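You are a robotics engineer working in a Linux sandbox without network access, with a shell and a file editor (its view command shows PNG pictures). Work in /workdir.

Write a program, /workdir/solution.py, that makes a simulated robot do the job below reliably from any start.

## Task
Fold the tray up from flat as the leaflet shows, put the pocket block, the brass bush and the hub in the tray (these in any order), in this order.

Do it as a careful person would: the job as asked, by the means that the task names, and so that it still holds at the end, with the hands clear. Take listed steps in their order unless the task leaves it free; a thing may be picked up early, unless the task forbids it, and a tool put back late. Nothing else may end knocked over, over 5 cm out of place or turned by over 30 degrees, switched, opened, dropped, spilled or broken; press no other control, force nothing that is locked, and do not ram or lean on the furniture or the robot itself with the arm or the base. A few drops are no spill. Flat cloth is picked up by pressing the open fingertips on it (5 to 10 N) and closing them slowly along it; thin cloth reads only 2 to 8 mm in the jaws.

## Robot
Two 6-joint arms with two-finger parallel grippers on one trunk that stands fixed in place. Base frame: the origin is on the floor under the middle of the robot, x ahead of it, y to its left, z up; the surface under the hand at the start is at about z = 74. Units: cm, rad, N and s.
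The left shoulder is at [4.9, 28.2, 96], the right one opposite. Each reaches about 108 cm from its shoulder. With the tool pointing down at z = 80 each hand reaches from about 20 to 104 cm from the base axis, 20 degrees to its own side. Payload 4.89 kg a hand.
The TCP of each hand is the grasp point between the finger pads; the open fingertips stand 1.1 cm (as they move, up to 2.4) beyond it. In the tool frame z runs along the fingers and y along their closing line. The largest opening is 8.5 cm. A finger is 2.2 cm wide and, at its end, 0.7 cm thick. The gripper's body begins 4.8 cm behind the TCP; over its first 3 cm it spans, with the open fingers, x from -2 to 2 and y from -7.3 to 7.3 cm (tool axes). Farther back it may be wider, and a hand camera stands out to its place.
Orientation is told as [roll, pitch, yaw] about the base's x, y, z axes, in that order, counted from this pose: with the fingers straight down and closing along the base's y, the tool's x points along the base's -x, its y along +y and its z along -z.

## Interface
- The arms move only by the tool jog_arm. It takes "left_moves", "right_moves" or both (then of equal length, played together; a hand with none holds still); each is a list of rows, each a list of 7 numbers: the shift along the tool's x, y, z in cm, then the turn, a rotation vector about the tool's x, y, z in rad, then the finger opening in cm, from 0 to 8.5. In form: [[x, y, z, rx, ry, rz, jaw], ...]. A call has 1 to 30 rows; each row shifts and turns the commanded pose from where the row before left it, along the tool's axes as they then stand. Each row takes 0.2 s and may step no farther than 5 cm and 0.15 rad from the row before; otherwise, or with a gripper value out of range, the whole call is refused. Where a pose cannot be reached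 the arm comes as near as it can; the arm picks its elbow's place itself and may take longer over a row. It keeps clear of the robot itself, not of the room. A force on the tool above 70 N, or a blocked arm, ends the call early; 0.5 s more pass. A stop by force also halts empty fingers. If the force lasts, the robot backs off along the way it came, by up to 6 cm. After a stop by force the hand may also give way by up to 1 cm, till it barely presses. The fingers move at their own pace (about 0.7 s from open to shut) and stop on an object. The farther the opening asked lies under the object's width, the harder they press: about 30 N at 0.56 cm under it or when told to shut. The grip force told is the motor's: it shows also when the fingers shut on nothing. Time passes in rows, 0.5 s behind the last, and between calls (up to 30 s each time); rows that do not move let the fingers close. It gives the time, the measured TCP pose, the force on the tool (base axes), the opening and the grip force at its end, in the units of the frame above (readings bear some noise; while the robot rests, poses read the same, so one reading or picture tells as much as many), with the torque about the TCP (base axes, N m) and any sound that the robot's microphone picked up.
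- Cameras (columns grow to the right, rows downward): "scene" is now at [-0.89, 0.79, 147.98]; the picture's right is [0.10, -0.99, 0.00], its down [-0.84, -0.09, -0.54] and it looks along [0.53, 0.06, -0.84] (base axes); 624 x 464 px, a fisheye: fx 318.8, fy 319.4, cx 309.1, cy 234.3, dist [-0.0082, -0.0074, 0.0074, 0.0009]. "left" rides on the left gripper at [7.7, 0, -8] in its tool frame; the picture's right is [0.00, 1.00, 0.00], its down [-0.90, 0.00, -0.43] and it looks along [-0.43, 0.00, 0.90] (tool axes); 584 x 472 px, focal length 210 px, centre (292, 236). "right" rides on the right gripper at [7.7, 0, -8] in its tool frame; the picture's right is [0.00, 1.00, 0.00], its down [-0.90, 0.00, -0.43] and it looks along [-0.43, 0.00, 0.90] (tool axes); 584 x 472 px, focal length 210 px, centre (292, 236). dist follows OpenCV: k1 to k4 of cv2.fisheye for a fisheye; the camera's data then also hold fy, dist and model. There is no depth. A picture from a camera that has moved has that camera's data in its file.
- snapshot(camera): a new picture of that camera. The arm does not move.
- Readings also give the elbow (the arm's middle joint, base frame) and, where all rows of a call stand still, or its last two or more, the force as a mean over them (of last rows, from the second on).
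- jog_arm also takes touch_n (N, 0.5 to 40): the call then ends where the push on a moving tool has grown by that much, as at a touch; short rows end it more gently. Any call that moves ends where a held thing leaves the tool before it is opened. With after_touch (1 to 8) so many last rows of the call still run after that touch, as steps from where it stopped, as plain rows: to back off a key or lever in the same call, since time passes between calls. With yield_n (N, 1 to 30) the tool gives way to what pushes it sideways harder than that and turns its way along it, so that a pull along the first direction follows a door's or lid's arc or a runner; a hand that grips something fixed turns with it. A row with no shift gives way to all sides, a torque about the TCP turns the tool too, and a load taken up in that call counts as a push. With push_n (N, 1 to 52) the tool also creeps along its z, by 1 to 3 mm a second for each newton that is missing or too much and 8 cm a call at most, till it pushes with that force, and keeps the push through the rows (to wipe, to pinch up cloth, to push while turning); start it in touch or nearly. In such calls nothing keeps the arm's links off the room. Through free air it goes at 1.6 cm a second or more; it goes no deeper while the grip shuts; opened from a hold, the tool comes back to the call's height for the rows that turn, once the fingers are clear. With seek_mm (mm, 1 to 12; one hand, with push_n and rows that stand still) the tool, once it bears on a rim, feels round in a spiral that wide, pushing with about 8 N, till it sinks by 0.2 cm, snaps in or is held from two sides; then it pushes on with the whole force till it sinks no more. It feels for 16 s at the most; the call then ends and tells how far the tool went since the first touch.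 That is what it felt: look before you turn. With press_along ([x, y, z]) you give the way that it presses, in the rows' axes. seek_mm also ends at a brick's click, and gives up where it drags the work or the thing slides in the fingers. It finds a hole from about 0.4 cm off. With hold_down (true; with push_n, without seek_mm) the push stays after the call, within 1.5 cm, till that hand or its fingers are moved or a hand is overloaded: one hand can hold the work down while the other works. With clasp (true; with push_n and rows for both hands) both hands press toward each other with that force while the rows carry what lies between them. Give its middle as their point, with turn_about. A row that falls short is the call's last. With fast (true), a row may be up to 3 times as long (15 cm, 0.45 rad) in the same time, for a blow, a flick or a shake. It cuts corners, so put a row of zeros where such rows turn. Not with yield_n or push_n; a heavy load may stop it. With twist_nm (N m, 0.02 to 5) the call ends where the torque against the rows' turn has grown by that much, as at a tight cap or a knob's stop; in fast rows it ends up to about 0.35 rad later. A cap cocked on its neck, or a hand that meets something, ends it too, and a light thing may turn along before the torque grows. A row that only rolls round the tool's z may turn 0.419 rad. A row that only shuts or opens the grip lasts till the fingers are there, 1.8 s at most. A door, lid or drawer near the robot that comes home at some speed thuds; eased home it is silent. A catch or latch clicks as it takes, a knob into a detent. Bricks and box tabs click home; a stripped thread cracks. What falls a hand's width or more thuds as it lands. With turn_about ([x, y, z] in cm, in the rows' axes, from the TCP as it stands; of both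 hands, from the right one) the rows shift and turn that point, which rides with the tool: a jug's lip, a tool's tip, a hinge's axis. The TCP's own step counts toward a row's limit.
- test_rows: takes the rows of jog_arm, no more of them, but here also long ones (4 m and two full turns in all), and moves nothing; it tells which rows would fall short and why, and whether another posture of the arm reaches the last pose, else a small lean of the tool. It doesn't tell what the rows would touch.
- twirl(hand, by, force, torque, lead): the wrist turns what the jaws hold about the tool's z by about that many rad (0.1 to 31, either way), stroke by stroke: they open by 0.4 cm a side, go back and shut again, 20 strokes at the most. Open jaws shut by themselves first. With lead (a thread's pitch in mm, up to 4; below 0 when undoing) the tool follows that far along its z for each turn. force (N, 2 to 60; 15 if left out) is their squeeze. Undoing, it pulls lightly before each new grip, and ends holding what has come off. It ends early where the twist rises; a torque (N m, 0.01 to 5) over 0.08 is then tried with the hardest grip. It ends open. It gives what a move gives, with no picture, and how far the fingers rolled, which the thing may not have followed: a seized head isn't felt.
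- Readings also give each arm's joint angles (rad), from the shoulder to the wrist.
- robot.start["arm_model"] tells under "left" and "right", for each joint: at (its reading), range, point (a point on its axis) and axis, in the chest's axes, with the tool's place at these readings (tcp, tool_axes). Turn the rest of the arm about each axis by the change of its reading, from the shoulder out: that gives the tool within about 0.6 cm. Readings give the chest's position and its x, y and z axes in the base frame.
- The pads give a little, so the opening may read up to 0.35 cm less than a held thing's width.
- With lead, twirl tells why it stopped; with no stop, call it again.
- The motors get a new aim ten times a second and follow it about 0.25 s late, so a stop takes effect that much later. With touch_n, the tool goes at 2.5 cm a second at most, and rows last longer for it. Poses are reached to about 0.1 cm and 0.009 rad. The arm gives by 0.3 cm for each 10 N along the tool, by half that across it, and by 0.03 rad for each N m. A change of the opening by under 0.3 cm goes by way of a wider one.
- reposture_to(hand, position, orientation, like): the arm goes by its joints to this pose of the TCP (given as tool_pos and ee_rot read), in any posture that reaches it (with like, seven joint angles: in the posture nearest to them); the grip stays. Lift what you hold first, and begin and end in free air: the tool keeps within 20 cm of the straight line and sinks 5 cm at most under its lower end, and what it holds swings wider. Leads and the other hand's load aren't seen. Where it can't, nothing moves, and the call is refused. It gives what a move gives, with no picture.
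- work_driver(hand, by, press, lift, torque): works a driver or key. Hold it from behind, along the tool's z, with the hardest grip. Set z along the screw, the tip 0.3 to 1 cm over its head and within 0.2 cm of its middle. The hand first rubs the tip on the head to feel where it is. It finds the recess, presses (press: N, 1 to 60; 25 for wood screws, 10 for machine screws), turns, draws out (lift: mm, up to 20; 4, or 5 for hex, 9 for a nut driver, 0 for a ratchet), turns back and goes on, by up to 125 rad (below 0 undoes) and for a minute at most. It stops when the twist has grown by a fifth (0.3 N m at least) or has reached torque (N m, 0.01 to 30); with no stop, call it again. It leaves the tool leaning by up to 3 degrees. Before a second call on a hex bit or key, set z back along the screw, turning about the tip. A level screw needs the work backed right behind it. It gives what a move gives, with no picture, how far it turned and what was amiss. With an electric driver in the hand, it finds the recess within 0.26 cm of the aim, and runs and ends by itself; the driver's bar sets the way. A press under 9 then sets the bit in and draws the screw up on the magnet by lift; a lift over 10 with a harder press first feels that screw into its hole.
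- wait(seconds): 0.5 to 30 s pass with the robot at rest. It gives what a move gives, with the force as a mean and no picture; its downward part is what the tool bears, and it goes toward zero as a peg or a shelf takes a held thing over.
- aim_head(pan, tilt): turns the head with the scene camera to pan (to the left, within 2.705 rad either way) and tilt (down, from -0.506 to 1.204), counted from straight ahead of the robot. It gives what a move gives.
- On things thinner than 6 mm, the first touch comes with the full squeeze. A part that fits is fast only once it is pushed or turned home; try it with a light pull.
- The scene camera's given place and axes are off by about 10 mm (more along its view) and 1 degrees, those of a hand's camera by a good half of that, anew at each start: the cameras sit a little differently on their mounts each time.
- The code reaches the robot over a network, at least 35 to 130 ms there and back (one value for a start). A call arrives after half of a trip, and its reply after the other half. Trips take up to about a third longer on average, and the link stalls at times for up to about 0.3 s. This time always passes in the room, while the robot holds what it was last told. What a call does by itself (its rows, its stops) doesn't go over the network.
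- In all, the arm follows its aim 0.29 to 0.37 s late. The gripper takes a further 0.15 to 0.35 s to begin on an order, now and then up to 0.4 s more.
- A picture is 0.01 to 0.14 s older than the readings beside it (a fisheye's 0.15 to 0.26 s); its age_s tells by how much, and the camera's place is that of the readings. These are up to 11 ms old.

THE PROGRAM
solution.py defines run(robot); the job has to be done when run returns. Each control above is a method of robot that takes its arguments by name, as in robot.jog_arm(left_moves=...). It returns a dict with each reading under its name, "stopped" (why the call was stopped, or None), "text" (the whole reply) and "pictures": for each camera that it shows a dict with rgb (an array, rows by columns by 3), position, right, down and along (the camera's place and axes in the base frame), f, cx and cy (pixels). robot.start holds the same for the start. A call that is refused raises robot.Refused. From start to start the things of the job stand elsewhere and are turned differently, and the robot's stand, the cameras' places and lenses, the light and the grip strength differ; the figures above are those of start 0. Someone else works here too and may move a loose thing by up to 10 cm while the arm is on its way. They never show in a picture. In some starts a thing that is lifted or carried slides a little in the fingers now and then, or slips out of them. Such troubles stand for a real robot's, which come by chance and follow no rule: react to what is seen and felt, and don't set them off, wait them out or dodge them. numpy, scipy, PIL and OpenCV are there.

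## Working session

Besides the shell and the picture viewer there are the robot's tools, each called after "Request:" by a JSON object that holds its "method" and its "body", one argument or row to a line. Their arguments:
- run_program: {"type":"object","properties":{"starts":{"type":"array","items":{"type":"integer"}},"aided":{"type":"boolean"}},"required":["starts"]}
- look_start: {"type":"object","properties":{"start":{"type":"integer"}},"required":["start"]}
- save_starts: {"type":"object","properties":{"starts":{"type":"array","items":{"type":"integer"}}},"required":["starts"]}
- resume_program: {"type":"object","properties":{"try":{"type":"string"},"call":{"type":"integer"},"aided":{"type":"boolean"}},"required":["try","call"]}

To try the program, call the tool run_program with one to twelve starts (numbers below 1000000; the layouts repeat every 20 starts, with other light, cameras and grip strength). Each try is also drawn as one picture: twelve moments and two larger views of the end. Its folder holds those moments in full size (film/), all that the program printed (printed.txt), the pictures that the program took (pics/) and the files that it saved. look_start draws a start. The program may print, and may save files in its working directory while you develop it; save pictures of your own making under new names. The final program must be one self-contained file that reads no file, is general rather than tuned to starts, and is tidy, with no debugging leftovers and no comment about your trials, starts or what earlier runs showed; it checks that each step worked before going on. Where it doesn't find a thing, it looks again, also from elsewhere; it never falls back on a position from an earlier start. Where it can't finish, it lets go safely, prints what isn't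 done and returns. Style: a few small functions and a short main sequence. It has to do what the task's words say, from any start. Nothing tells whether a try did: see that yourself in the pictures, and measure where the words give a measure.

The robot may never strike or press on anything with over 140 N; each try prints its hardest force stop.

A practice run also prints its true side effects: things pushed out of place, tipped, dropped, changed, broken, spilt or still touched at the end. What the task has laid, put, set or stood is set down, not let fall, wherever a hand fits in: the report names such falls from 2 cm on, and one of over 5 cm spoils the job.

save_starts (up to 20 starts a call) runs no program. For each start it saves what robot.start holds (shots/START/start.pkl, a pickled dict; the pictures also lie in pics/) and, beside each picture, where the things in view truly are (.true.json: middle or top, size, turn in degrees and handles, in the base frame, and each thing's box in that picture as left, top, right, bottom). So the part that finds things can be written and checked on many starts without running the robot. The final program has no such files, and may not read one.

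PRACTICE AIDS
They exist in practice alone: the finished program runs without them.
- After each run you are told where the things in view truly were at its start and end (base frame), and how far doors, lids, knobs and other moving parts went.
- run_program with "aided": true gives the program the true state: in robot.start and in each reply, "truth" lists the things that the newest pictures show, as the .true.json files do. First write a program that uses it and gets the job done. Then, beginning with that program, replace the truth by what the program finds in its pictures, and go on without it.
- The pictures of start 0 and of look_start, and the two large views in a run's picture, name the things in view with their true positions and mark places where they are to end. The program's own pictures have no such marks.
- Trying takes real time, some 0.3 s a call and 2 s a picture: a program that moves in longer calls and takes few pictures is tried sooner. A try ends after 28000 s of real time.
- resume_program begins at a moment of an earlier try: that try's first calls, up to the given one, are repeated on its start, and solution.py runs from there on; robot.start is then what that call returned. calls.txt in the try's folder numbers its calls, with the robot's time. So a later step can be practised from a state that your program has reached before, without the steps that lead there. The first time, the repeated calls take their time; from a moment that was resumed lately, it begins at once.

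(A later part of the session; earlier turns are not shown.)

View /workdir/mine/m.png

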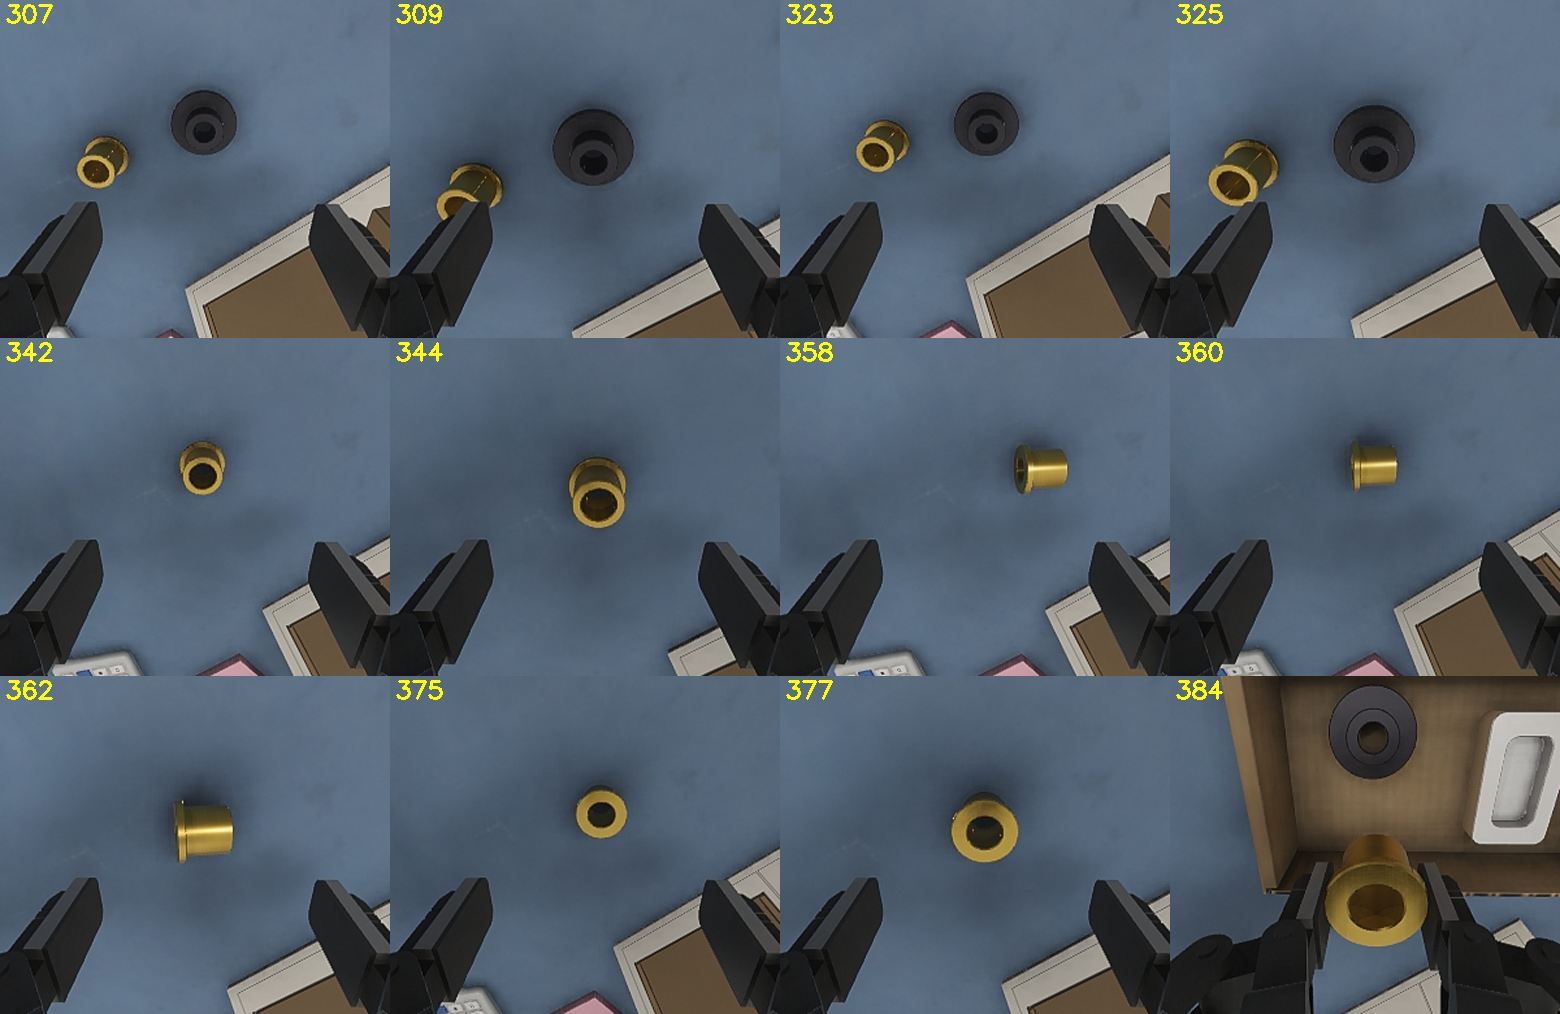

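```bash
cd /workdir; wc -l src/*; cat src/d_*.py src/e_main.py
```

```text
  204 src/a_base.py
  144 src/b_parts.py
  308 src/b_see.py
  217 src/c_fold.py
  177 src/d_carry.py
  199 src/e_main.py
   43 src/t1.py
   12 src/t2.py
   17 src/x1.py
   16 src/x2.py
    7 src/x3.py
   10 src/x4.py
   14 src/x5.py
   20 src/x_exp.py
   10 src/x_head.py
   33 src/z_aid.py
   53 src/z_log.py
 1484 total


# ---------------------------------------------------------------- carrying

CARRY = 7.5  # height of a part's foot on its way over the tray's wall
HOVER = 11.0  # height for a first look at a part
WORK_AREA = np.array(  # points within a finger's margin of the blank and of where fingers come down beside it
    [[x, y, 0] for x in np.arange(-4.6, 4.7, 1.15) for y in np.arange(-20.5, 21, 1)]
    + [[x, y, 0] for x in np.linspace(-10.3, 10.3, 21) for y in np.arange(-14.5, 15, 1)]
    + [[s * x, s * y, 0] for s in (-1, 1) for x, y in ((12, 0), (13.6, 0), (0, 22.4), (0, 24))])


def upright(origin, yaw):
    """A frame with this heading or the opposite one, whichever keeps the wrist untwisted."""
    return Frame(origin, (yaw + 90) % 180 - 90)


def gripping(part, place, height, jaw=0.0):
    """The pose that holds a part with its foot this high over a place."""
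    return *place.tip([0, 0, height + part.grip], jaw=part.width)[:2], jaw


def holds(arms, hand):
    return arms.aim[hand][2] == 0 and arms.width(hand) > 1.5


def loosen(arms, hand):
    arms.move({hand: arms.shifted(hand, 0, min(arms.width(hand) + 1.6, 8.5))}, rows=5)


def jaw_room(eyes, part, place):
    """How far fingers astride a part at this place keep from the tray's walls and the other parts."""
    span = place.world([[x, y * (part.width / 2 + 1.6), 0]
                        for x in (-HALF_FINGER, HALF_FINGER) for y in np.linspace(-1, 1, 9)])
    walls = np.abs((np.abs(eyes.tray.local(span)[:, :2]) - [6.2, 10.6]).max(axis=1)).min()
    others = [other.distance(span) for other in eyes.parts if other is not part and other.place]
    return min(walls, 2.5, *others)


def grip_place(eyes, part):
    """The part's place; that of a round one is turned so that the jaws have most room."""
    headings = eyes.tray.yaw + np.array([0, 90, 45, -45]) if part.round else [part.place.yaw]
    return max((upright(part.place.origin, yaw) for yaw in headings), key=lambda place: jaw_room(eyes, part, place))


def search(arms, eyes, part):
    """Look for a part with the head, then with each hand from several places."""
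    tray = eyes.tray
    arms.travel({hand: parked(tray, hand) for hand in HANDS})
    if any(part.spot(view, eyes.table) for view in eyes.scan()):
        return
    for least in (0.78, 0.6):
        for hand in HANDS:
            for x, y in ((50, 36), (58, 22), (58, 4), (42, 12)):
                lookout = Frame([x, tray.origin[1] + y * SIDE[hand], eyes.table], 0)
                arms.travel({hand: lookout.tip([0, 0, 20], jaw=8.5)})
                found = part.spot(eyes.view(hand), eyes.table, least)
                if found:
                    break
            arms.travel({hand: parked(tray, hand)})
            if found:
                return
    raise Trouble(f"the {part.name} is nowhere to be seen")


def hover(arms, eyes, part, hand, lowest):
    """Come down over a part in stages, following it by eye; returns the last picture of it."""
    height = HOVER
    for _ in range(3 * TRIES):
        place = grip_place(eyes, part)
        arms.travel({hand: gripping(part, place, height, 8.5)})
        view = eyes.view(hand)
        seen = part.spot(view, eyes.table, least=0.6)
        if not seen or np.linalg.norm(part.place.origin - place.origin) > 1.5:
            rise(arms, eyes.tray, hand)
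            height = HOVER
            if not seen:
                search(arms, eyes, part)
        elif height > lowest:
            height = lowest
        else:
            return view
    raise Trouble(f"the {part.name} cannot be followed")


def choose_hand(arms, eyes, part):
    """The hand nearer to a part; the other gets out of the way."""
    if part.place is None:
        search(arms, eyes, part)
    hand = min(HANDS, key=lambda hand: np.linalg.norm(part.place.origin - arms.base[hand]))
    arms.travel({OTHER[hand]: parked(eyes.tray, OTHER[hand])})
    return hand


def draw_clear(arms, eyes, block, hand):
    """With shut fingers in its pocket, slide the block sideways to where the jaws have more room."""
    place = grip_place(eyes, block)
    goal = max((Frame(place.world([0, y, 0]), place.yaw) for y in (-3.5, 3.5)),
               key=lambda goal: jaw_room(eyes, block, goal))
    arms.move({hand: place.tip([0, 0, CARRY])}, rows=7)
    arms.travel({hand: place.tip([0, 0, 6])})
    if not arms.lower(hand, 5.7, force=4) or arms.fingertip(hand)[2] > eyes.table + 2:
        raise Trouble("the fingers missed the block's pocket")
    way = goal.origin - place.origin
    arms.move({hand: [arms.shifted(hand, shift + 0.3 * UP) for shift in (0, way, 0.85 * way)]}, step=0.4)
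    rise(arms, eyes.tray, hand)
    block.place = goal


def pick_up(arms, eyes, part, hand):
    hover(arms, eyes, part, hand, 6)
    if not part.round and jaw_room(eyes, part, part.place) < 1.5:
        draw_clear(arms, eyes, part, hand)
        hover(arms, eyes, part, hand, 6)
    place = grip_place(eyes, part)
    jaw = 2 * part.half[1] + 2 if jaw_room(eyes, part, place) > 2.2 else part.width + 1.2
    arms.travel({hand: [gripping(part, place, height, jaw) for height in (6, 5.75, 5.5)]})
    if arms.lower(hand, 5.5, force=8, step=0.5) and arms.fingertip(hand)[2] > eyes.table + part.grip + 1:
        raise Trouble(f"the fingers met something on their way to the {part.name}")
    arms.move({hand: arms.shifted(hand, 0, 0.0)}, rows=7)
    if not holds(arms, hand):
        raise Trouble(f"the fingers missed the {part.name}")
    part.place = place
    arms.move({hand: [gripping(part, place, height) for height in (1, CARRY)]}, rows=3, carrying=True)
    if not holds(arms, hand):
        raise Trouble(f"the {part.name} slipped out")


def set_down(arms, hand, part, place, tray):
    """Lower a held part onto a place until it bears, then let go and rise."""
    arms.travel({hand: gripping(part, place, CARRY)}, carrying=True)
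    touched = arms.lower(hand, CARRY - 1.8, force=6, step=0.5) or arms.lower(hand, 2.6, force=4)
    if not holds(arms, hand):
        raise Trouble(f"the {part.name} slipped out")
    if not touched or arms.fingertip(hand)[2] > place.origin[2] + part.grip + 2:
        raise Trouble(f"the {part.name} did not come to rest where it should")
    loosen(arms, hand)
    part.place = Frame([*place.origin[:2], tray.origin[2]], place.yaw)
    arms.move({hand: [arms.shifted(hand, height * UP) for height in (3, 11)]}, rows=3)


def carry(arms, eyes, part, hand, destination):
    """Move a part to destination(); if that fails with the part in hand, put it back."""
    pick_up(arms, eyes, part, hand)
    try:
        set_down(arms, hand, part, destination(), eyes.tray)
    except Trouble:
        if holds(arms, hand):
            rise_to = eyes.table + part.grip + CARRY - arms.fingertip(hand)[2]
            arms.move({hand: arms.shifted(hand, rise_to * UP)}, carrying=True)
            set_down(arms, hand, part, part.place, eyes.tray)
        else:  # the first place to look for it is under the hand
            part.place = Frame([*arms.fingertip(hand)[:2], eyes.table], part.place.yaw)
        raise


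def free_spot(eyes, part, view):
    """Bare table near a part and clear of the folding."""
    work = eyes.tray.world(WORK_AREA)
    bare = view.table | (grown(part.silhouette(view, part.place), 11) > 0)
    for margin in (2, 1):
        around = np.vstack([drum(share * (part.half.max() + margin), 0, 0) for share in (0.3, 0.65, 1)])
        for shift in np.vstack([drum(radius, 0, 0)[::2] for radius in (3, 4.5, 6, 8, 10, 13)]):
            place = Frame(part.place.origin + shift, part.place.yaw)
            if part.distance(work, place) > 3 and view.sample(bare, place.world(around)).all():
                return place
    raise Trouble(f"there is no room to move the {part.name} aside")


def make_room(arms, eyes):
    """Move aside any part that lies where the fingers or the card have to pass."""
    for part in eyes.parts:
        if part.place and part.distance(eyes.tray.world(WORK_AREA)) < 1.5:
            hand = choose_hand(arms, eyes, part)
            spot = free_spot(eyes, part, hover(arms, eyes, part, hand, HOVER))
            carry(arms, eyes, part, hand, lambda: spot)
            withdraw(arms, eyes.tray, *HANDS)


# ---------------------------------------------------------------- the steps; each tells if it worked

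def survey(arms, eyes):
    """Find the blank, feel the table's height and calibrate the hand cameras on the blank."""
    for view in eyes.scan():
        eyes.spot_parts(view)
        tray = find_blank(view, eyes.table)
        if tray:
            break
    else:
        arms.travel({hand: parked(Frame([0, 0, eyes.table], 0), hand) for hand in HANDS})
        return False
    eyes.tray = tray
    withdraw(arms, tray, *HANDS)
    tray.slide([eyes.view(hand) for hand in HANDS], far=True)
    hand = "left" if tray.origin[1] > 0 else "right"
    arms.travel({OTHER[hand]: tray.tip([0, -22 * SIDE[hand], CLEAR])})
    arms.travel({hand: [tray.tip([0, 3 * SIDE[hand], z]) for z in (CLEAR, 4)]})
    touched = arms.lower(hand, 2.5, step=0.5) or arms.lower(hand, 4)
    contact = arms.fingertip(hand)
    withdraw(arms, tray, hand)
    if touched:
        eyes.table = tray.origin[2] = contact[2] - CARD
    views = []
    for turned in (True, False):
        arms.travel({hand: tray.tip([0, 12 * SIDE[hand], CLEAR], crosswise(hand)) if turned else post(tray, hand)
                     for hand in HANDS})
        views += [(hand, eyes.view(hand)) for hand in HANDS]
    tray.slide([view for _, view in views[-2:]])
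    mounts = calibrate(tray, views)
    if not (touched and tray.covers(contact) and min(agreement(tray, [view]) for _, view in views) > 0.8):
        eyes.table = TABLE
        arms.travel({hand: parked(tray, hand) for hand in HANDS})
        return False
    eyes.mounts = mounts
    for _, view in views:
        eyes.spot_parts(view)
    return True


def review(arms, eyes, hand, groups):
    """Take both hands away, the working one first, and see how these hinges stay."""
    withdraw(arms, eyes.tray, hand)
    withdraw(arms, eyes.tray, OTHER[hand])
    eyes.follow_tray(HANDS, groups)


def raise_wall(arms, eyes, d):
    tray = eyes.tray
    hand = "left" if d * tray.yaw > 0 else "right"
    if tray.angle["wall", d] < 70:
        make_room(arms, eyes)
        hold_floor(arms, eyes, OTHER[hand], (-3 * d, -SIDE[hand]), brace=(6 * d, 0))
        fold_wall(arms, tray, hand, d)
        review(arms, eyes, hand, [])
    return tray.angle["wall", d] >= 70


def turn_in_ears(arms, eyes, hand):
    tray, s = eyes.tray, SIDE[hand]

    def open_ears():
        return [d for d in (-1, 1) if tray.angle["ear", d, s] < 70]
    if open_ears():
        make_room(arms, eyes)
        hold_floor(arms, eyes, OTHER[hand], (0, -2.5 * s), load=20)
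        for d in open_ears():
            fold_ear(arms, tray, hand, d)
        review(arms, eyes, hand, EARS[hand])
    return not open_ears()


def raise_end(arms, eyes, hand):
    tray, s = eyes.tray, SIDE[hand]
    if tray.angle["outer", s] < 38:
        make_room(arms, eyes)
        hold_floor(arms, eyes, OTHER[hand], (0, -2.5 * s), brace=(0, 4 * s))
        stand_flap(arms, tray, hand)
        review(arms, eyes, hand, ENDS[hand])
    return tray.angle["outer", s] >= 38


def lock_end(arms, eyes, hand):
    tray, s, helper = eyes.tray, SIDE[hand], OTHER[hand]
    if not raise_end(arms, eyes, hand):
        return False
    walls_loose = tray.angle["outer", -s] < 80
    if walls_loose:
        hold_ears(arms, eyes, helper)
    else:
        hold_floor(arms, eyes, helper, (0, -2.5 * s), brace=(0, 4 * s))
    if tray.angle["top", s] < 40:
        crease_flap(arms, tray, hand)
        withdraw(arms, tray, hand)
        eyes.check_tray(hand, ENDS[hand], pinned=not walls_loose)
        if tray.angle["top", s] < 40:
            return False
    arms.clicks = 0
    hook_flap(arms, tray, hand)
    if walls_loose:  # a wall pressed past upright would get under the end's top strip and prop it up
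        arms.move({helper: on_ears(tray, helper, 5.1)}, rows=3)
    pinch_flap(arms, tray, hand)
    withdraw(arms, tray, hand)
    eyes.check_tray(hand, ENDS[hand], pinned=not walls_loose)
    if tray.angle["outer", s] < 80:
        return False
    height = seat_flap(arms, tray, hand)
    locked = arms.clicks >= 2 or height < 5.42
    if locked and walls_loose:
        arms.move({helper: on_ears(tray, helper, 4.4)}, rows=5)
    review(arms, eyes, hand, ENDS[hand])
    return locked and tray.angle["outer", s] > 80


def seen_inside(arms, eyes, hand):
    """Look into the tray from above; returns the parts that lie on its floor."""
    tray = eyes.tray
    arms.travel({hand: tray.tip([3, 0, CLEAR], jaw=8.5)})
    view = eyes.view(hand)
    return [part for part in eyes.parts
            if part.spot(view, eyes.table, least=0.6) and tray.covers(part.place.origin, margin=1.2)]


def stow(arms, eyes, part):
    tray, hand = eyes.tray, choose_hand(arms, eyes, part)

    def berth():
        for _ in range(TRIES):
            arms.travel({hand: gripping(part, Frame(tray.world([*part.berth, CARD]), tray.yaw), CARRY)},
                        carrying=True)
            if eyes.follow_tray([hand]):
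                return Frame(tray.world([*part.berth, CARD]), tray.yaw)
        raise Trouble("the tray does not lie still")
    carry(arms, eyes, part, hand, berth)
    return part in seen_inside(arms, eyes, hand)


def inspect(arms, eyes):
    """Check that the walls still stand, and that every part is in, fetching any that is not."""
    tray = eyes.tray
    withdraw(arms, tray, *HANDS)
    eyes.follow_tray(HANDS, ALL_GROUPS)
    arms.travel({"left": parked(tray, "left")})
    inside = seen_inside(arms, eyes, "right")
    filled = all([part in inside or stow(arms, eyes, part) for part in eyes.parts])
    return filled and all(tray.angle[panel, side] > 80 for panel in ("wall", "outer") for side in (-1, 1))


def let_go(arms, eyes):
    """Set down whatever a hand still holds and lift both hands out of the work."""
    for hand in sorted(HANDS, key=lambda hand: -arms.fingertip(hand)[2]):
        try:
            if holds(arms, hand):
                arms.lower(hand, max(arms.fingertip(hand)[2] - eyes.table, 0.5))
                loosen(arms, hand)
            rise(arms, Frame([0, 0, eyes.table], 0), hand)
        except Trouble as trouble:
            print(f"letting go with the {hand} hand: {trouble}")


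def persist(arms, eyes, name, step, *what):
    """Repeat a step until it has worked, drawing back after each mishap."""
    for attempt in range(TRIES):
        try:
            if attempt and step is not survey:
                withdraw(arms, eyes.tray, *HANDS)
                eyes.follow_tray(HANDS, ALL_GROUPS)
            if step(arms, eyes, *what):
                return True
            print(f"{name}: not done yet")
        except Trouble as trouble:
            print(f"{name}: {trouble}")
        let_go(arms, eyes)
    return False


def run(robot):
    arms, eyes = Arms(robot), Eyes(robot)
    steps = [("find the blank", survey),
             ("fold up the front wall", raise_wall, -1), ("fold up the back wall", raise_wall, 1),
             *((f"turn in the {hand} ears", turn_in_ears, hand) for hand in HANDS),
             *((f"stand up the {hand} end", raise_end, hand) for hand in HANDS),
             *((f"roll over and lock the {hand} end", lock_end, hand) for hand in HANDS),
             *((f"put the {part.name} in the tray", stow, part) for part in eyes.parts),
             ("check the filled tray", inspect)]
    undone = [step[0] for step in steps]
    try:
        for name, step, *what in steps:
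            if persist(arms, eyes, name, step, *what):
                undone.remove(name)
            elif step is not stow:  # a part that cannot be had does not hold up the others
                break
        if eyes.tray:
            arms.travel({hand: parked(eyes.tray, hand) for hand in HANDS})
    except Trouble as trouble:
        print(f"The hands could not draw back: {trouble}")
    print("Not done: " + "; ".join(undone) if steps[-1][0] in undone else "The tray is folded and filled.")
```

```bash
cd /workdir; cat src/a_base.py; ls runs/058_start122; sed -n '262,335p' runs/058_start122/calls.txt | awk '{printf "%s:%s:%s ", $1,$2,$4}'
```

```text
"""Fold a one-piece card tray up from flat, then put a block, a bush and a hub in it.

Lengths are in cm and angles in degrees. The tray's frame lies on the table under the middle
of its floor: X points away from the robot, Y along the tray to the left, Z up.
"""
import cv2
import numpy as np
from scipy.optimize import least_squares
from scipy.spatial.transform import Rotation

HANDS = ("left", "right")
SIDE = {"left": 1, "right": -1}
OTHER = {"left": "right", "right": "left"}
DOWN = np.diag([-1.0, 1.0, -1.0])
UP = np.array([0.0, 0.0, 1.0])
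LEVEL = np.eye(3)
HALF_FINGER = 1.1
TABLE = 74.0  # about; the true height is felt
CLEAR = 15.0  # fingertip height for looking and for travel
TRIES = 4


class Trouble(Exception):
    """A step did not go as it should."""


def sind(angle):
    return np.sin(np.radians(angle))


def cosd(angle):
    return np.cos(np.radians(angle))


def rot(axis, angle):
    return Rotation.from_euler(axis, angle, degrees=True).as_matrix()


def finger_reach(jaw):
    """How far the fingertips stand beyond the TCP at this opening."""
    return np.interp(jaw, [0, 2.07, 4, 5.46, 7.06, 8.5], [2.38, 2.40, 2.25, 2.01, 1.61, 1.08])


def between(*keys, n=5):
    """n even steps from each key to the next."""
    keys = np.array(keys, float)
    return [a + (b - a) * i / n for a, b in zip(keys, keys[1:]) for i in range(1, n + 1)]


# ---------------------------------------------------------------- the arms

class Arms:
    """Drives the hands through poses (position, rotation, opening) given in the base frame."""

    def __init__(self, robot):
        self.robot = robot
        self.reply = robot.start
        self.aim = {hand: (*self.pose(hand), min(self.width(hand), 8.5)) for hand in HANDS}
        self.base = {hand: np.add(robot.start["chest position"], robot.start["arm_model"][hand]["point"][0])
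                     for hand in HANDS}
        self.clicks = 0

    def pose(self, hand):
        turn = Rotation.from_euler("xyz", self.reply[hand + "_ee_rot"]).as_matrix()
        return np.array(self.reply[hand + "_tool_pos"], float), turn @ DOWN

    def force(self, hand):
        return np.array(self.reply[hand + "_ft_force"], float)

    def width(self, hand):
        return max(self.reply[hand + "_width"], 0.0)

    def fingertip(self, hand):
        position, turn = self.pose(hand)
        return position + turn[:, 2] * finger_reach(self.width(hand))

    def shifted(self, hand, shift, jaw=None):
        position, turn, opening = self.aim[hand]
        return position + shift, turn, opening if jaw is None else jaw

    def within_reach(self, hand, pose):
        """The pose, leaned about the fingertips toward the arm's base if the arm is too short."""
        position, turn, jaw = pose
        tip = position + turn[:, 2] * finger_reach(jaw)
        axis = np.cross(UP, self.base[hand] - tip)
        tilt = Rotation.from_rotvec(axis / np.linalg.norm(axis) * 0.5, degrees=True).as_matrix()
        for _ in range(60):
            x, y, z = position - 24.2 * turn[:, 2] - self.base[hand]  # the wrist
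            if np.hypot(np.sqrt(max(x * x + y * y - 13.3 ** 2, 0)) - 10, z) < 79.5:
                break
            turn = tilt @ turn
            position = tip - turn[:, 2] * finger_reach(jaw)
        return position, turn, jaw

    def routes(self, paths):
        """Each hand's pose or list of poses as a list of poses that it can reach."""
        return {hand: [self.within_reach(hand, pose) for pose in (path if isinstance(path, list) else [path])]
                for hand, path in paths.items()}

    def plan(self, paths, step, rows):
        """Cut the hands' paths into equally many short steps."""
        track = {hand: [self.aim[hand]] for hand in paths}
        for k in range(max(map(len, paths.values()))):
            legs = {}
            for hand, path in paths.items():
                start, goal = track[hand][-1], path[min(k, len(path) - 1)]
                legs[hand] = (start, goal[0] - start[0],
                              Rotation.from_matrix(start[1].T @ goal[1]).as_rotvec(), goal[2])
            n = int(np.ceil(max(max(np.linalg.norm(shift) / step, np.linalg.norm(turn) / 0.14, rows)
                                for _, shift, turn, _ in legs.values())))
            for hand, (start, shift, turn, jaw) in legs.items():
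                track[hand] += [(start[0] + shift * i / n,
                                 start[1] @ Rotation.from_rotvec(turn * i / n).as_matrix(), jaw)
                                for i in range(1, n + 1)]
        return {hand: poses[1:] for hand, poses in track.items()}

    def jog(self, track, **options):
        """One call through these short steps; returns why it stopped early, if it did."""
        moves = {}
        for hand, poses in track.items():
            moves[hand + "_moves"] = [
                [*map(float, a[1].T @ (b[0] - a[0])),
                 *map(float, Rotation.from_matrix(a[1].T @ b[1]).as_rotvec()), float(b[2])]
                for a, b in zip([self.aim[hand]] + poses, poses)]
        try:
            self.reply = self.robot.jog_arm(**moves, **options)
        except self.robot.Refused as refusal:
            raise Trouble(str(refusal)) from refusal
        self.clicks += sum(line.count("click") for line in self.reply["text"].splitlines()
                           if line.startswith("heard"))
        self.aim.update({hand: poses[-1] for hand, poses in track.items()})
        for hand in HANDS:
            if self.reply["stopped"] or f"{hand} hand out of reach" in self.reply["text"]:
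                self.aim[hand] = (*self.pose(hand), self.aim[hand][2])
        return self.reply["stopped"]

    def move(self, paths, step=4.0, rows=1, carrying=False):
        """Follow a pose or a list of poses with each hand named."""
        idle = {hand: [self.aim[hand]] for hand in HANDS if hand not in paths}
        track = self.plan(self.routes(paths), step, rows)
        stops = 0
        while any(track.values()):
            stopped = self.jog({hand: poses[:30] for hand, poses in track.items()})
            if not stopped:
                track = {hand: poses[30:] for hand, poses in track.items()}
                continue
            stops += 1
            if carrying or "left the tool" not in stopped or stops > 4:
                raise Trouble(stopped)
            # Card sliding out between the fingers ends a call too, and a hand that holds the
            # tray down loses its pressure by that: restore it and carry on from the same row.
            row = int(stopped.split("row")[1].split()[0])
            rest = {hand: poses[min(row, len(poses)) - 1:] for hand, poses in track.items()}
            track = self.plan({**idle, **rest}, step, 1)

    def travel(self, paths, carrying=False):
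        """Move through free air, then take out what error the last pose was reached with."""
        paths = self.routes(paths)
        for slack in (0.6, 2.0):
            self.move({hand: path + path[-1:] for hand, path in paths.items()}, carrying=carrying)
            for hand in paths:
                self.aim[hand] = (self.pose(hand)[0], *self.aim[hand][1:])
            paths = {hand: path[-1:] for hand, path in paths.items()
                     if np.linalg.norm(self.aim[hand][0] - path[-1][0]) > slack}
            if not paths:
                return
        raise Trouble("a hand did not get where it was sent")

    def lower(self, hand, depth, force=5, step=0.2):
        """Creep down until something pushes back; tells whether something did."""
        track = self.plan({hand: [self.shifted(hand, -depth * UP)]}, max(step, depth / 29), 1)
        stopped = self.jog(track, touch_n=force)
        if stopped and "left the tool" in stopped:
            raise Trouble(stopped)
        return bool(stopped)

    def lean_on(self, hand, wanted):
        """Adjust a hand that is in contact until it feels the wanted force."""
        for _ in range(2):
            error = np.clip((self.force(hand) - wanted) / [40, 40, 24], -1, 1)
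            self.move({hand: [self.shifted(hand, error)] * 4})


class Frame:
    """A place and a heading on the table."""

    def __init__(self, origin, yaw):
        self.origin, self.yaw = np.array(origin, float), yaw

    @property
    def axes(self):
        return rot("z", self.yaw)

    def world(self, point):
        return self.origin + np.asarray(point, float) @ self.axes.T

    def local(self, point):
        return (np.asarray(point, float) - self.origin) @ self.axes

    def tip(self, point, turn=LEVEL, jaw=0.0, spot=(0, 0)):
        """The pose that puts a spot (tool x, y) of the fingertips' end at a point."""
        turn = self.axes @ turn @ DOWN
        return self.world(point) - turn @ [*spot, finger_reach(jaw)], turn, jaw

calls.txt
film
film.png
pics
printed.txt
solution.py
262:564.5:snapshot 263:567.5:jog_arm 264:570.5:jog_arm 265:570.6:snapshot 266:572.1:jog_arm 267:572.2:snapshot 268:573.8:jog_arm 269:576.9:jog_arm 270:579.8:jog_arm 271:581.8:jog_arm 272:582.6:jog_arm 273:584.0:jog_arm 274:585.5:jog_arm 275:588.0:jog_arm 276:588.1:snapshot 277:588.3:snapshot 278:591.6:jog_arm 279:593.8:jog_arm 280:593.9:snapshot 281:595.3:jog_arm 282:595.4:snapshot 283:597.0:jog_arm 284:599.9:jog_arm 285:602.8:jog_arm 286:604.8:jog_arm 287:607.3:jog_arm 288:607.4:snapshot 289:608.8:jog_arm 290:612.0:jog_arm 291:615.1:jog_arm 292:617.2:jog_arm 293:619.1:jog_arm 294:620.5:jog_arm 295:620.6:snapshot 296:621.9:jog_arm 297:624.8:jog_arm 298:624.9:snapshot 299:626.4:jog_arm 300:626.5:snapshot 301:628.1:jog_arm 302:631.0:jog_arm 303:633.7:jog_arm 304:635.6:jog_arm 305:638.2:jog_arm 306:639.7:jog_arm 307:641.2:jog_arm 308:643.8:jog_arm 309:643.9:snapshot 310:644.0:snapshot 311:647.6:jog_arm 312:650.0:jog_arm 313:650.0:snapshot 314:651.5:jog_arm 315:651.6:snapshot 316:653.0:jog_arm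 317:653.0:snapshot 318:654.6:jog_arm 319:657.5:jog_arm 320:660.3:jog_arm 321:662.2:jog_arm 322:663.0:jog_arm 323:664.5:jog_arm 324:666.1:jog_arm 325:668.8:jog_arm 326:668.9:snapshot 327:669.0:snapshot 328:672.3:jog_arm 329:674.6:jog_arm 330:674.8:snapshot 331:676.2:jog_arm 332:676.3:snapshot 333:677.9:jog_arm 334:680.8:jog_arm 335:683.5:jog_arm 
```

```bash
cd /workdir; diff dev/src_v4/d_carry.py src/d_carry.py; diff dev/src_v4/b_parts.py src/b_parts.py | head -120; grep -l -i -E "slipped|left the tool" runs/*/printed.txt | tr '\n' ' '
```

```text
30a31,39
> def jaw_room(eyes, part, place):
>     """How far fingers astride a part at this place keep from the tray's walls and the other parts."""
>     span = place.world([[x, y * (part.width / 2 + 1.6), 0]
>                         for x in (-HALF_FINGER, HALF_FINGER) for y in np.linspace(-1, 1, 9)])
>     walls = np.abs((np.abs(eyes.tray.local(span)[:, :2]) - [6.2, 10.6]).max(axis=1)).min()
>     others = [other.distance(span) for other in eyes.parts if other is not part and other.place]
>     return min(walls, 2.5, *others)
> 
> 
32,41c41,43
<     """The part's place, turned so that the jaws have room beside it."""
<     if not part.round:
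<         return upright(part.place.origin, part.place.yaw)
< 
<     def room(place):
<         fingers = place.world([[x, y, 0] for x in (-1.1, 1.1) for y in (-4, -2, 2, 4)])
<         walls = np.abs((np.abs(eyes.tray.local(fingers)[:, :2]) - [6.2, 10.6]).max(axis=1)).min()
<         others = [other.distance(fingers) for other in eyes.parts if other is not part and other.place]
<         return min(walls, 2.5, *others)
<     return max((upright(part.place.origin, eyes.tray.yaw + turn) for turn in (0, 90, 45, -45)), key=room)
---
>     """The part's place; that of a round one is turned so that the jaws have most room."""
>     headings = eyes.tray.yaw + np.array([0, 90, 45, -45]) if part.round else [part.place.yaw]
>     return max((upright(part.place.origin, yaw) for yaw in headings), key=lambda place: jaw_room(eyes, part, place))
92a95,109
> def draw_clear(arms, eyes, block, hand):
>     """With shut fingers in its pocket, slide the block sideways to where the jaws have more room."""
>     place = grip_place(eyes, block)
>     goal = max((Frame(place.world([0, y, 0]), place.yaw) for y in (-3.5, 3.5)),
>                key=lambda goal: jaw_room(eyes, block, goal))
>     arms.move({hand: place.tip([0, 0, CARRY])}, rows=7)
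>     arms.travel({hand: place.tip([0, 0, 6])})
>     if not arms.lower(hand, 5.7, force=4) or arms.fingertip(hand)[2] > eyes.table + 2:
>         raise Trouble("the fingers missed the block's pocket")
>     way = goal.origin - place.origin
>     arms.move({hand: [arms.shifted(hand, shift + 0.3 * UP) for shift in (0, way, 0.85 * way)]}, step=0.4)
>     rise(arms, eyes.tray, hand)
>     block.place = goal
> 
> 
94a112,114
>     if not part.round and jaw_room(eyes, part, part.place) < 1.5:
>         draw_clear(arms, eyes, part, hand)
>         hover(arms, eyes, part, hand, 6)
96c116,117
<     arms.travel({hand: gripping(part, place, 5.5, 2 * part.half[1] + 2)})
---
>     jaw = 2 * part.half[1] + 2 if jaw_room(eyes, part, place) > 2.2 else part.width + 1.2
>     arms.travel({hand: [gripping(part, place, height, jaw) for height in (6, 5.75, 5.5)]})
130a152,153
>         else:  # the first place to look for it is under the hand
>             part.place = Frame([*arms.fingertip(hand)[:2], eyes.table], part.place.yaw)
19,20c19,20
<     def __init__(self, name, solids, colour, half, width, grip, berth):
<         self.name, self.solids, self.colour = name, solids, colour
---
>     def __init__(self, name, solids, colours, half, width, grip, berth):
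>         self.name, self.solids, self.colours = name, solids, colours
37c37
<         mask = self.colour(view).astype(np.uint8)
---
>         masks = [colour(view).astype(np.uint8) for colour in self.colours]
39c39
<         for rim in cv2.findContours(mask, cv2.RETR_LIST, cv2.CHAIN_APPROX_NONE)[0]:
---
>         for rim in (rim for mask in masks for rim in cv2.findContours(mask, cv2.RETR_LIST, cv2.CHAIN_APPROX_NONE)[0]):
48c48
<             blob = cv2.fillConvexPoly(np.zeros_like(mask), hull, 1)
---
>             blob = cv2.fillConvexPoly(np.zeros(view.shape, np.uint8), hull, 1)
59c59
<         """Update the part's place if the picture shows it; the farther from its last, the clearer."""
---
>         """Update the part's place if the picture shows it; far from its last, it has to be clearer."""
63c63
<             return fit - 0.02 * max(moved - 12, 0)
---
>             return fit if fit > 0.85 else fit - 0.02 * max(moved - 12, 0)
77a78,80
>     def grey(view):  # leaves out deep shadow on the table, which stays blue
>         return grown(solid((view.light < 0.75) & (np.abs(view.warmth) < 0.17)))
> 
82,83c85,86
<     return [Part("pocket block", [block_top], bright, half=(4.0, 2.4), width=4.8, grip=0.5, berth=(0, 4.3)),
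<             Part("hub", [drum(2.7, 0, 0.8), drum(1.45, 0, 2.6)], dark,
---
>     return [Part("pocket block", [block_top], [bright], half=(4.0, 2.4), width=4.8, grip=0.5, berth=(0, 4.3)),
>             Part("hub", [drum(2.7, 0, 0.8), drum(1.45, 0, 2.6)], [dark, grey],
85c88
<             Part("brass bush", [drum(1.9, 0, 0.3), drum(1.5, 0, 3.2)], golden,
---
>             Part("brass bush", [drum(1.9, 0, 0.3), drum(1.5, 0, 3.2)], [golden],
runs/015_start0/printed.txt runs/022_start0/printed.txt runs/023_start0/printed.txt runs/024_start0/printed.txt runs/026_start0/printed.txt runs/027_start0/printed.txt runs/028_start0/printed.txt runs/029_start14/printed.txt runs/042_start21/printed.txt runs/043_start29/printed.txt runs/044_start54/printed.txt runs/057_start117/printed.txt runs/058_start122/printed.txt runs/058_start125/printed.txt runs/058_start126/printed.txt 
```

```bash
cd /workdir; cat src/b_parts.py; cat src/z_log.py; cat dev/build.sh
```

```text
def drum(radius, low, high):
    return np.array([[radius * cosd(a), radius * sind(a), z] for a in range(0, 360, 24) for z in (low, high)])


def grown(mask, size=3):
    return cv2.dilate(mask.astype(np.uint8), np.ones((size, size), np.uint8))


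def solid(mask):
    """A mask without its specks and thin lines."""
    return cv2.morphologyEx(mask.astype(np.uint8), cv2.MORPH_OPEN, np.ones((3, 3), np.uint8))


class Part:
    """A loose part: what a camera sees of it, how it is held, and where it goes in the tray."""

    def __init__(self, name, solids, colours, half, width, grip, berth):
        self.name, self.solids, self.colours = name, solids, colours
        self.half, self.width, self.grip, self.berth = np.array(half), width, grip, berth
        self.round = half[0] == half[1]
        self.place = None

    def silhouette(self, view, place):
        return view.paint([place.world(solid) for solid in self.solids])

    def distance(self, points, place=None):
        """How near these points come to the part's footprint."""
        local = np.abs((place or self.place).local(points)[:, :2])
        if self.round:
            return np.linalg.norm(local, axis=1).min() - self.half[0]
        return np.linalg.norm(np.maximum(local - self.half, 0), axis=1).min()

    def candidates(self, view, table):
        """Blobs of the part's colour on the table or on card, as (how well its shape fits, place)."""
        masks = [colour(view).astype(np.uint8) for colour in self.colours]
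        level = table + np.vstack(self.solids)[:, 2].mean()
        for rim in (rim for mask in masks for rim in cv2.findContours(mask, cv2.RETR_LIST, cv2.CHAIN_APPROX_NONE)[0]):
            hole = cv2.contourArea(rim, oriented=True) > 0
            if hole or len(rim) < 16 or not view.shows(rim[:, 0]).all():
                continue
            hull = cv2.convexHull(rim)
            shape = cv2.moments(view.ground(hull, level)[:, :2].astype(np.float32))
            if not 3 < shape["m00"] < 90:
                continue
            start = [shape["m10"] / shape["m00"], shape["m01"] / shape["m00"], long_axis(shape)]
            blob = cv2.fillConvexPoly(np.zeros(view.shape, np.uint8), hull, 1)
            around = grown(blob, 11) > grown(blob, 5)

            def overlap(state):
                model = self.silhouette(view, Frame([*state[:2], table], state[2]))
                return cv2.countNonZero(model & blob) / cv2.countNonZero(model | blob)
            if np.hypot(*start[:2]) < 105 and (view.table | view.card)[around].mean() > 0.6 and overlap(start) > 0.4:
                (x, y, yaw), fit = climb(overlap, start, (0.4, 0.4, 0 if self.round else 4), 2)
                yield fit * cv2.contourArea(rim) / cv2.contourArea(hull), Frame([x, y, table], yaw)

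    def spot(self, view, table, least=0.78):
        """Update the part's place if the picture shows it; far from its last, it has to be clearer."""
        def worth(candidate):
            fit, place = candidate
            moved = np.linalg.norm(place.origin - self.place.origin) if self.place else 0
            return fit if fit > 0.85 else fit - 0.02 * max(moved - 12, 0)
        best = max(self.candidates(view, table), key=worth, default=None)
        if best is None or worth(best) < least:
            return False
        self.place = best[1]
        return True


def loose_parts():
    def bright(view):
        return solid(view.light > np.where(np.abs(view.warmth) < 0.13, 0.85, 1.15)) & (np.abs(view.warmth) < 0.25)

    def dark(view):
        return grown(solid((view.light < np.where(view.warmth > -0.17, 0.75, 0.5)) & (view.warmth < 0.17)))

    def grey(view):  # leaves out deep shadow on the table, which stays blue
        return grown(solid((view.light < 0.75) & (np.abs(view.warmth) < 0.17)))

    def golden(view):
        return grown((view.yellowness > 0.22) | ((view.light > 1.7) & (view.yellowness > 0.03)))

    block_top = np.array([[x, y, 2.2] for x in (-4, 4) for y in (-2.4, 2.4)])
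    return [Part("pocket block", [block_top], [bright], half=(4.0, 2.4), width=4.8, grip=0.5, berth=(0, 4.3)),
            Part("hub", [drum(2.7, 0, 0.8), drum(1.45, 0, 2.6)], [dark, grey],
                 half=(2.7, 2.7), width=2.9, grip=1.2, berth=(-2.2, -4.3)),
            Part("brass bush", [drum(1.9, 0, 0.3), drum(1.5, 0, 3.2)], [golden],
                 half=(1.9, 1.9), width=3.0, grip=0.8, berth=(3.1, -4.3))]


class Eyes:
    """Takes the pictures, and keeps the places of the tray and the parts up to date."""

    def __init__(self, robot):
        self.robot, self.table, self.mounts = robot, TABLE, {}
        self.tray, self.parts = None, loose_parts()

    def view(self, camera):
        picture = self.robot.snapshot(camera=camera)["pictures"][camera]
        return View(picture, self.table, self.mounts.get(camera, np.zeros(6)))

    def scan(self):
        """Pictures from the head as it turns this way and that."""
        for pan, tilt in ((0, 0.9), (0.45, 0.9), (-0.45, 0.9), (0, 1.15)):
            self.robot.aim_head(pan=pan, tilt=tilt)
            yield self.view("scene")

    def spot_parts(self, view):
        for part in self.parts:
            part.spot(view, self.table)

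    def follow_tray(self, hands, groups=()):
        """Update the tray, its walls and these hinges from hand pictures; tells if it lay still."""
        tray, before, fits = self.tray, self.tray.state, []
        views = [self.view(hand) for hand in hands]
        groups = [*groups, *WALLS]
        for guide, hinges in ((None, groups), (None, []), ("hands", []), ("hands", groups), ("head", ALL_GROUPS)):
            best = max(fits, default=[0])[0]
            if best > (0.85 if guide == "head" else 0.95):
                break
            tray.state = before
            if guide:
                tray.slide(views if guide == "hands" else [self.view("scene")], far=True)
                tray.recognise(views, hinges)
                tray.slide(views)
            tray.recognise(views, hinges)
            fits.append((fit_tray(tray, views), list(tray.state)))
        best, state = max(fits)
        tray.state = state if best > 0.8 else before
        if best <= 0.8:
            raise Trouble("the tray cannot be made out")
        for view in views:
            self.spot_parts(view)
        return bool((np.abs(tray.state - before)[:3] < (1, 1, 4)).all())

    def check_tray(self, hand, groups=(), pinned=False):
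        """The same from one hand's picture, while the other hand counts on the tray lying still."""
        before = self.tray.state
        if not self.follow_tray([hand], groups):
            self.tray.state = before
            raise Trouble("the tray was moved")
        if pinned:
            self.tray.state = [*before[:3], *self.tray.state[3:]]


import pickle, sys, traceback
SHORT={'front wall':('wall',-1),'back wall':('wall',1),'left front ear':('ear',-1,1),'left back ear':('ear',1,1),'right front ear':('ear',-1,-1),'right back ear':('ear',1,-1),'left outer wall':('outer',1),'left wall top':('top',1),'left inner wall':('inner',1),'right outer wall':('outer',-1),'right wall top':('top',-1),'right inner wall':('inner',-1)}
LOG=[]; G={'n':0}; TRACE=open('trace.txt','w')
def fm(v,d): return ' '.join(f'{x:.{d}f}' for x in v)
def say(*a): print(*a,file=TRACE)
def who(): return '/'.join(f.name for f in traceback.extract_stack()[:-2] if f.filename==who.__code__.co_filename and f.name not in('run','persist','move','jog','<lambda>','<genexpr>','<listcomp>','travel','_w'))[-42:]
def things(r):
    tr=r.get('truth',[]); return {t['name']:t for t in (tr if isinstance(tr,list) else tr['things'])}
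_jog=Arms.jog
def jog(self,track,**o):
    cmd={h:track[h][-1] if h in track else self.aim[h] for h in HANDS}; c0=self.clicks
    s=_jog(self,track,**o); G['n']+=1
    f=G['eyes'].tray or Frame([0,0,74],0)
    out=f"{G['n']:3d} {self.reply['time']:.0f}s {who()}"
    for h in HANDS:
        F=self.force(h)
        if h in track or np.linalg.norm(F)>3:
            out+=f" |{h[0].upper() if h in track else h[0]} c {fm(f.local(cmd[h][0]+cmd[h][1][:,2]*finger_reach(self.width(h))),2)} t {fm(f.local(self.fingertip(h)),2)} F {fm(F@f.axes,0)} w {self.width(h):.2f}/{self.reply[h+'_gripper_force']:.0f}"
    L=[l for l in self.reply['text'].split('\n') if not l.startswith(('left_','right_','time','chest','head','stopped','truth')) and 'joints allow' not in l]
    say(out,('STOP '+s[:110]) if s else '',' '.join(L)[:150])
    return s
Arms.jog=jog
def view(self,camera):
    G['eyes']=self; G['n']+=1
    r=self.robot.snapshot(camera=camera); T=things(r); G['T']={**G['T'],**T} if G.get('last')==G['n']-1 else T; G['last']=G['n']
    LOG.append(dict(n=G['n'],tag=who(),cam=camera,pic=r['pictures'][camera],truth=T,mount=self.mounts.get(camera,np.zeros(6)),state=self.tray and self.tray.state,table=self.table))
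    return View(r['pictures'][camera],self.table,self.mounts.get(camera,np.zeros(6)))
Eyes.view=view
_fit=fit_tray
def fit_tray(tray,view):
    q=_fit(tray,view); T=G['T']; t=T.get('tray'); a=tray.angle
    out=f"{G['n']:3d} SEE {who()} q {q:.2f} at {fm(tray.state[:3],1)}"
    if t: out+=f" err {fm(tray.origin[:2]-t['centre'][:2],2)} "+' '.join(f"{v[0][0]}{''.join('+' if x>0 else '-' for x in w[1:])}={a[w]:.0f}/{T['tray '+k]['now']:.0f}" for k,v in SHORT.items() if 'tray '+k in T for w in [v if t['yaw']<0 else (v[0],*[-x for x in v[1:]])] if max(abs(a[w]),T['tray '+k]['now'])>3)
    else: out+=' '+fm(tray.state[3:],0)
    say(out); return q
_spot=Part.spot
def spot(self,view,table,least=0.78):
    ok=_spot(self,view,table,least); t=G['T'].get(self.name)
    if least<0.78 or (ok and t and np.linalg.norm(self.place.origin[:2]-t['centre'][:2])>1):
        say(f"{G['n']:3d} PART {self.name} {ok} fits {fm(sorted([c[0] for c in self.candidates(view,table)])[::-1][:3],2)}",self.place and fm(self.place.origin[:2],1),t and self.place and f"err {fm(self.place.origin[:2]-t['centre'][:2],2)} yaw {(self.place.yaw-t['yaw']+90)%180-90:.0f} z {t['centre'][2]} tilt {t.get('tilt')}")
    return ok
Part.spot=spot
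_run=run
def run(robot):
    for name in ('wait','aim_head'):
        def _w(f=getattr(robot,name),**k): G['n']+=1; return f(**k)
        try: setattr(robot,name,_w)
        except Exception: pass
    try: _run(robot)
    finally:
        say('table',G['eyes'].table,G['eyes'].mounts); TRACE.close(); pickle.dump(LOG,open('log.pkl','wb'))
#!/bin/bash
cd /workdir/src; cat a_base.py b_see.py b_parts.py c_fold.py d_carry.py e_main.py "$@" > ../solution.py; python -m py_compile ../solution.py && wc -l ../solution.py; python -m pyflakes ../solution.py 2>/dev/null
```

```bash
cd /workdir; dev/build.sh z_log.py
```

```text
1302 ../solution.py
```

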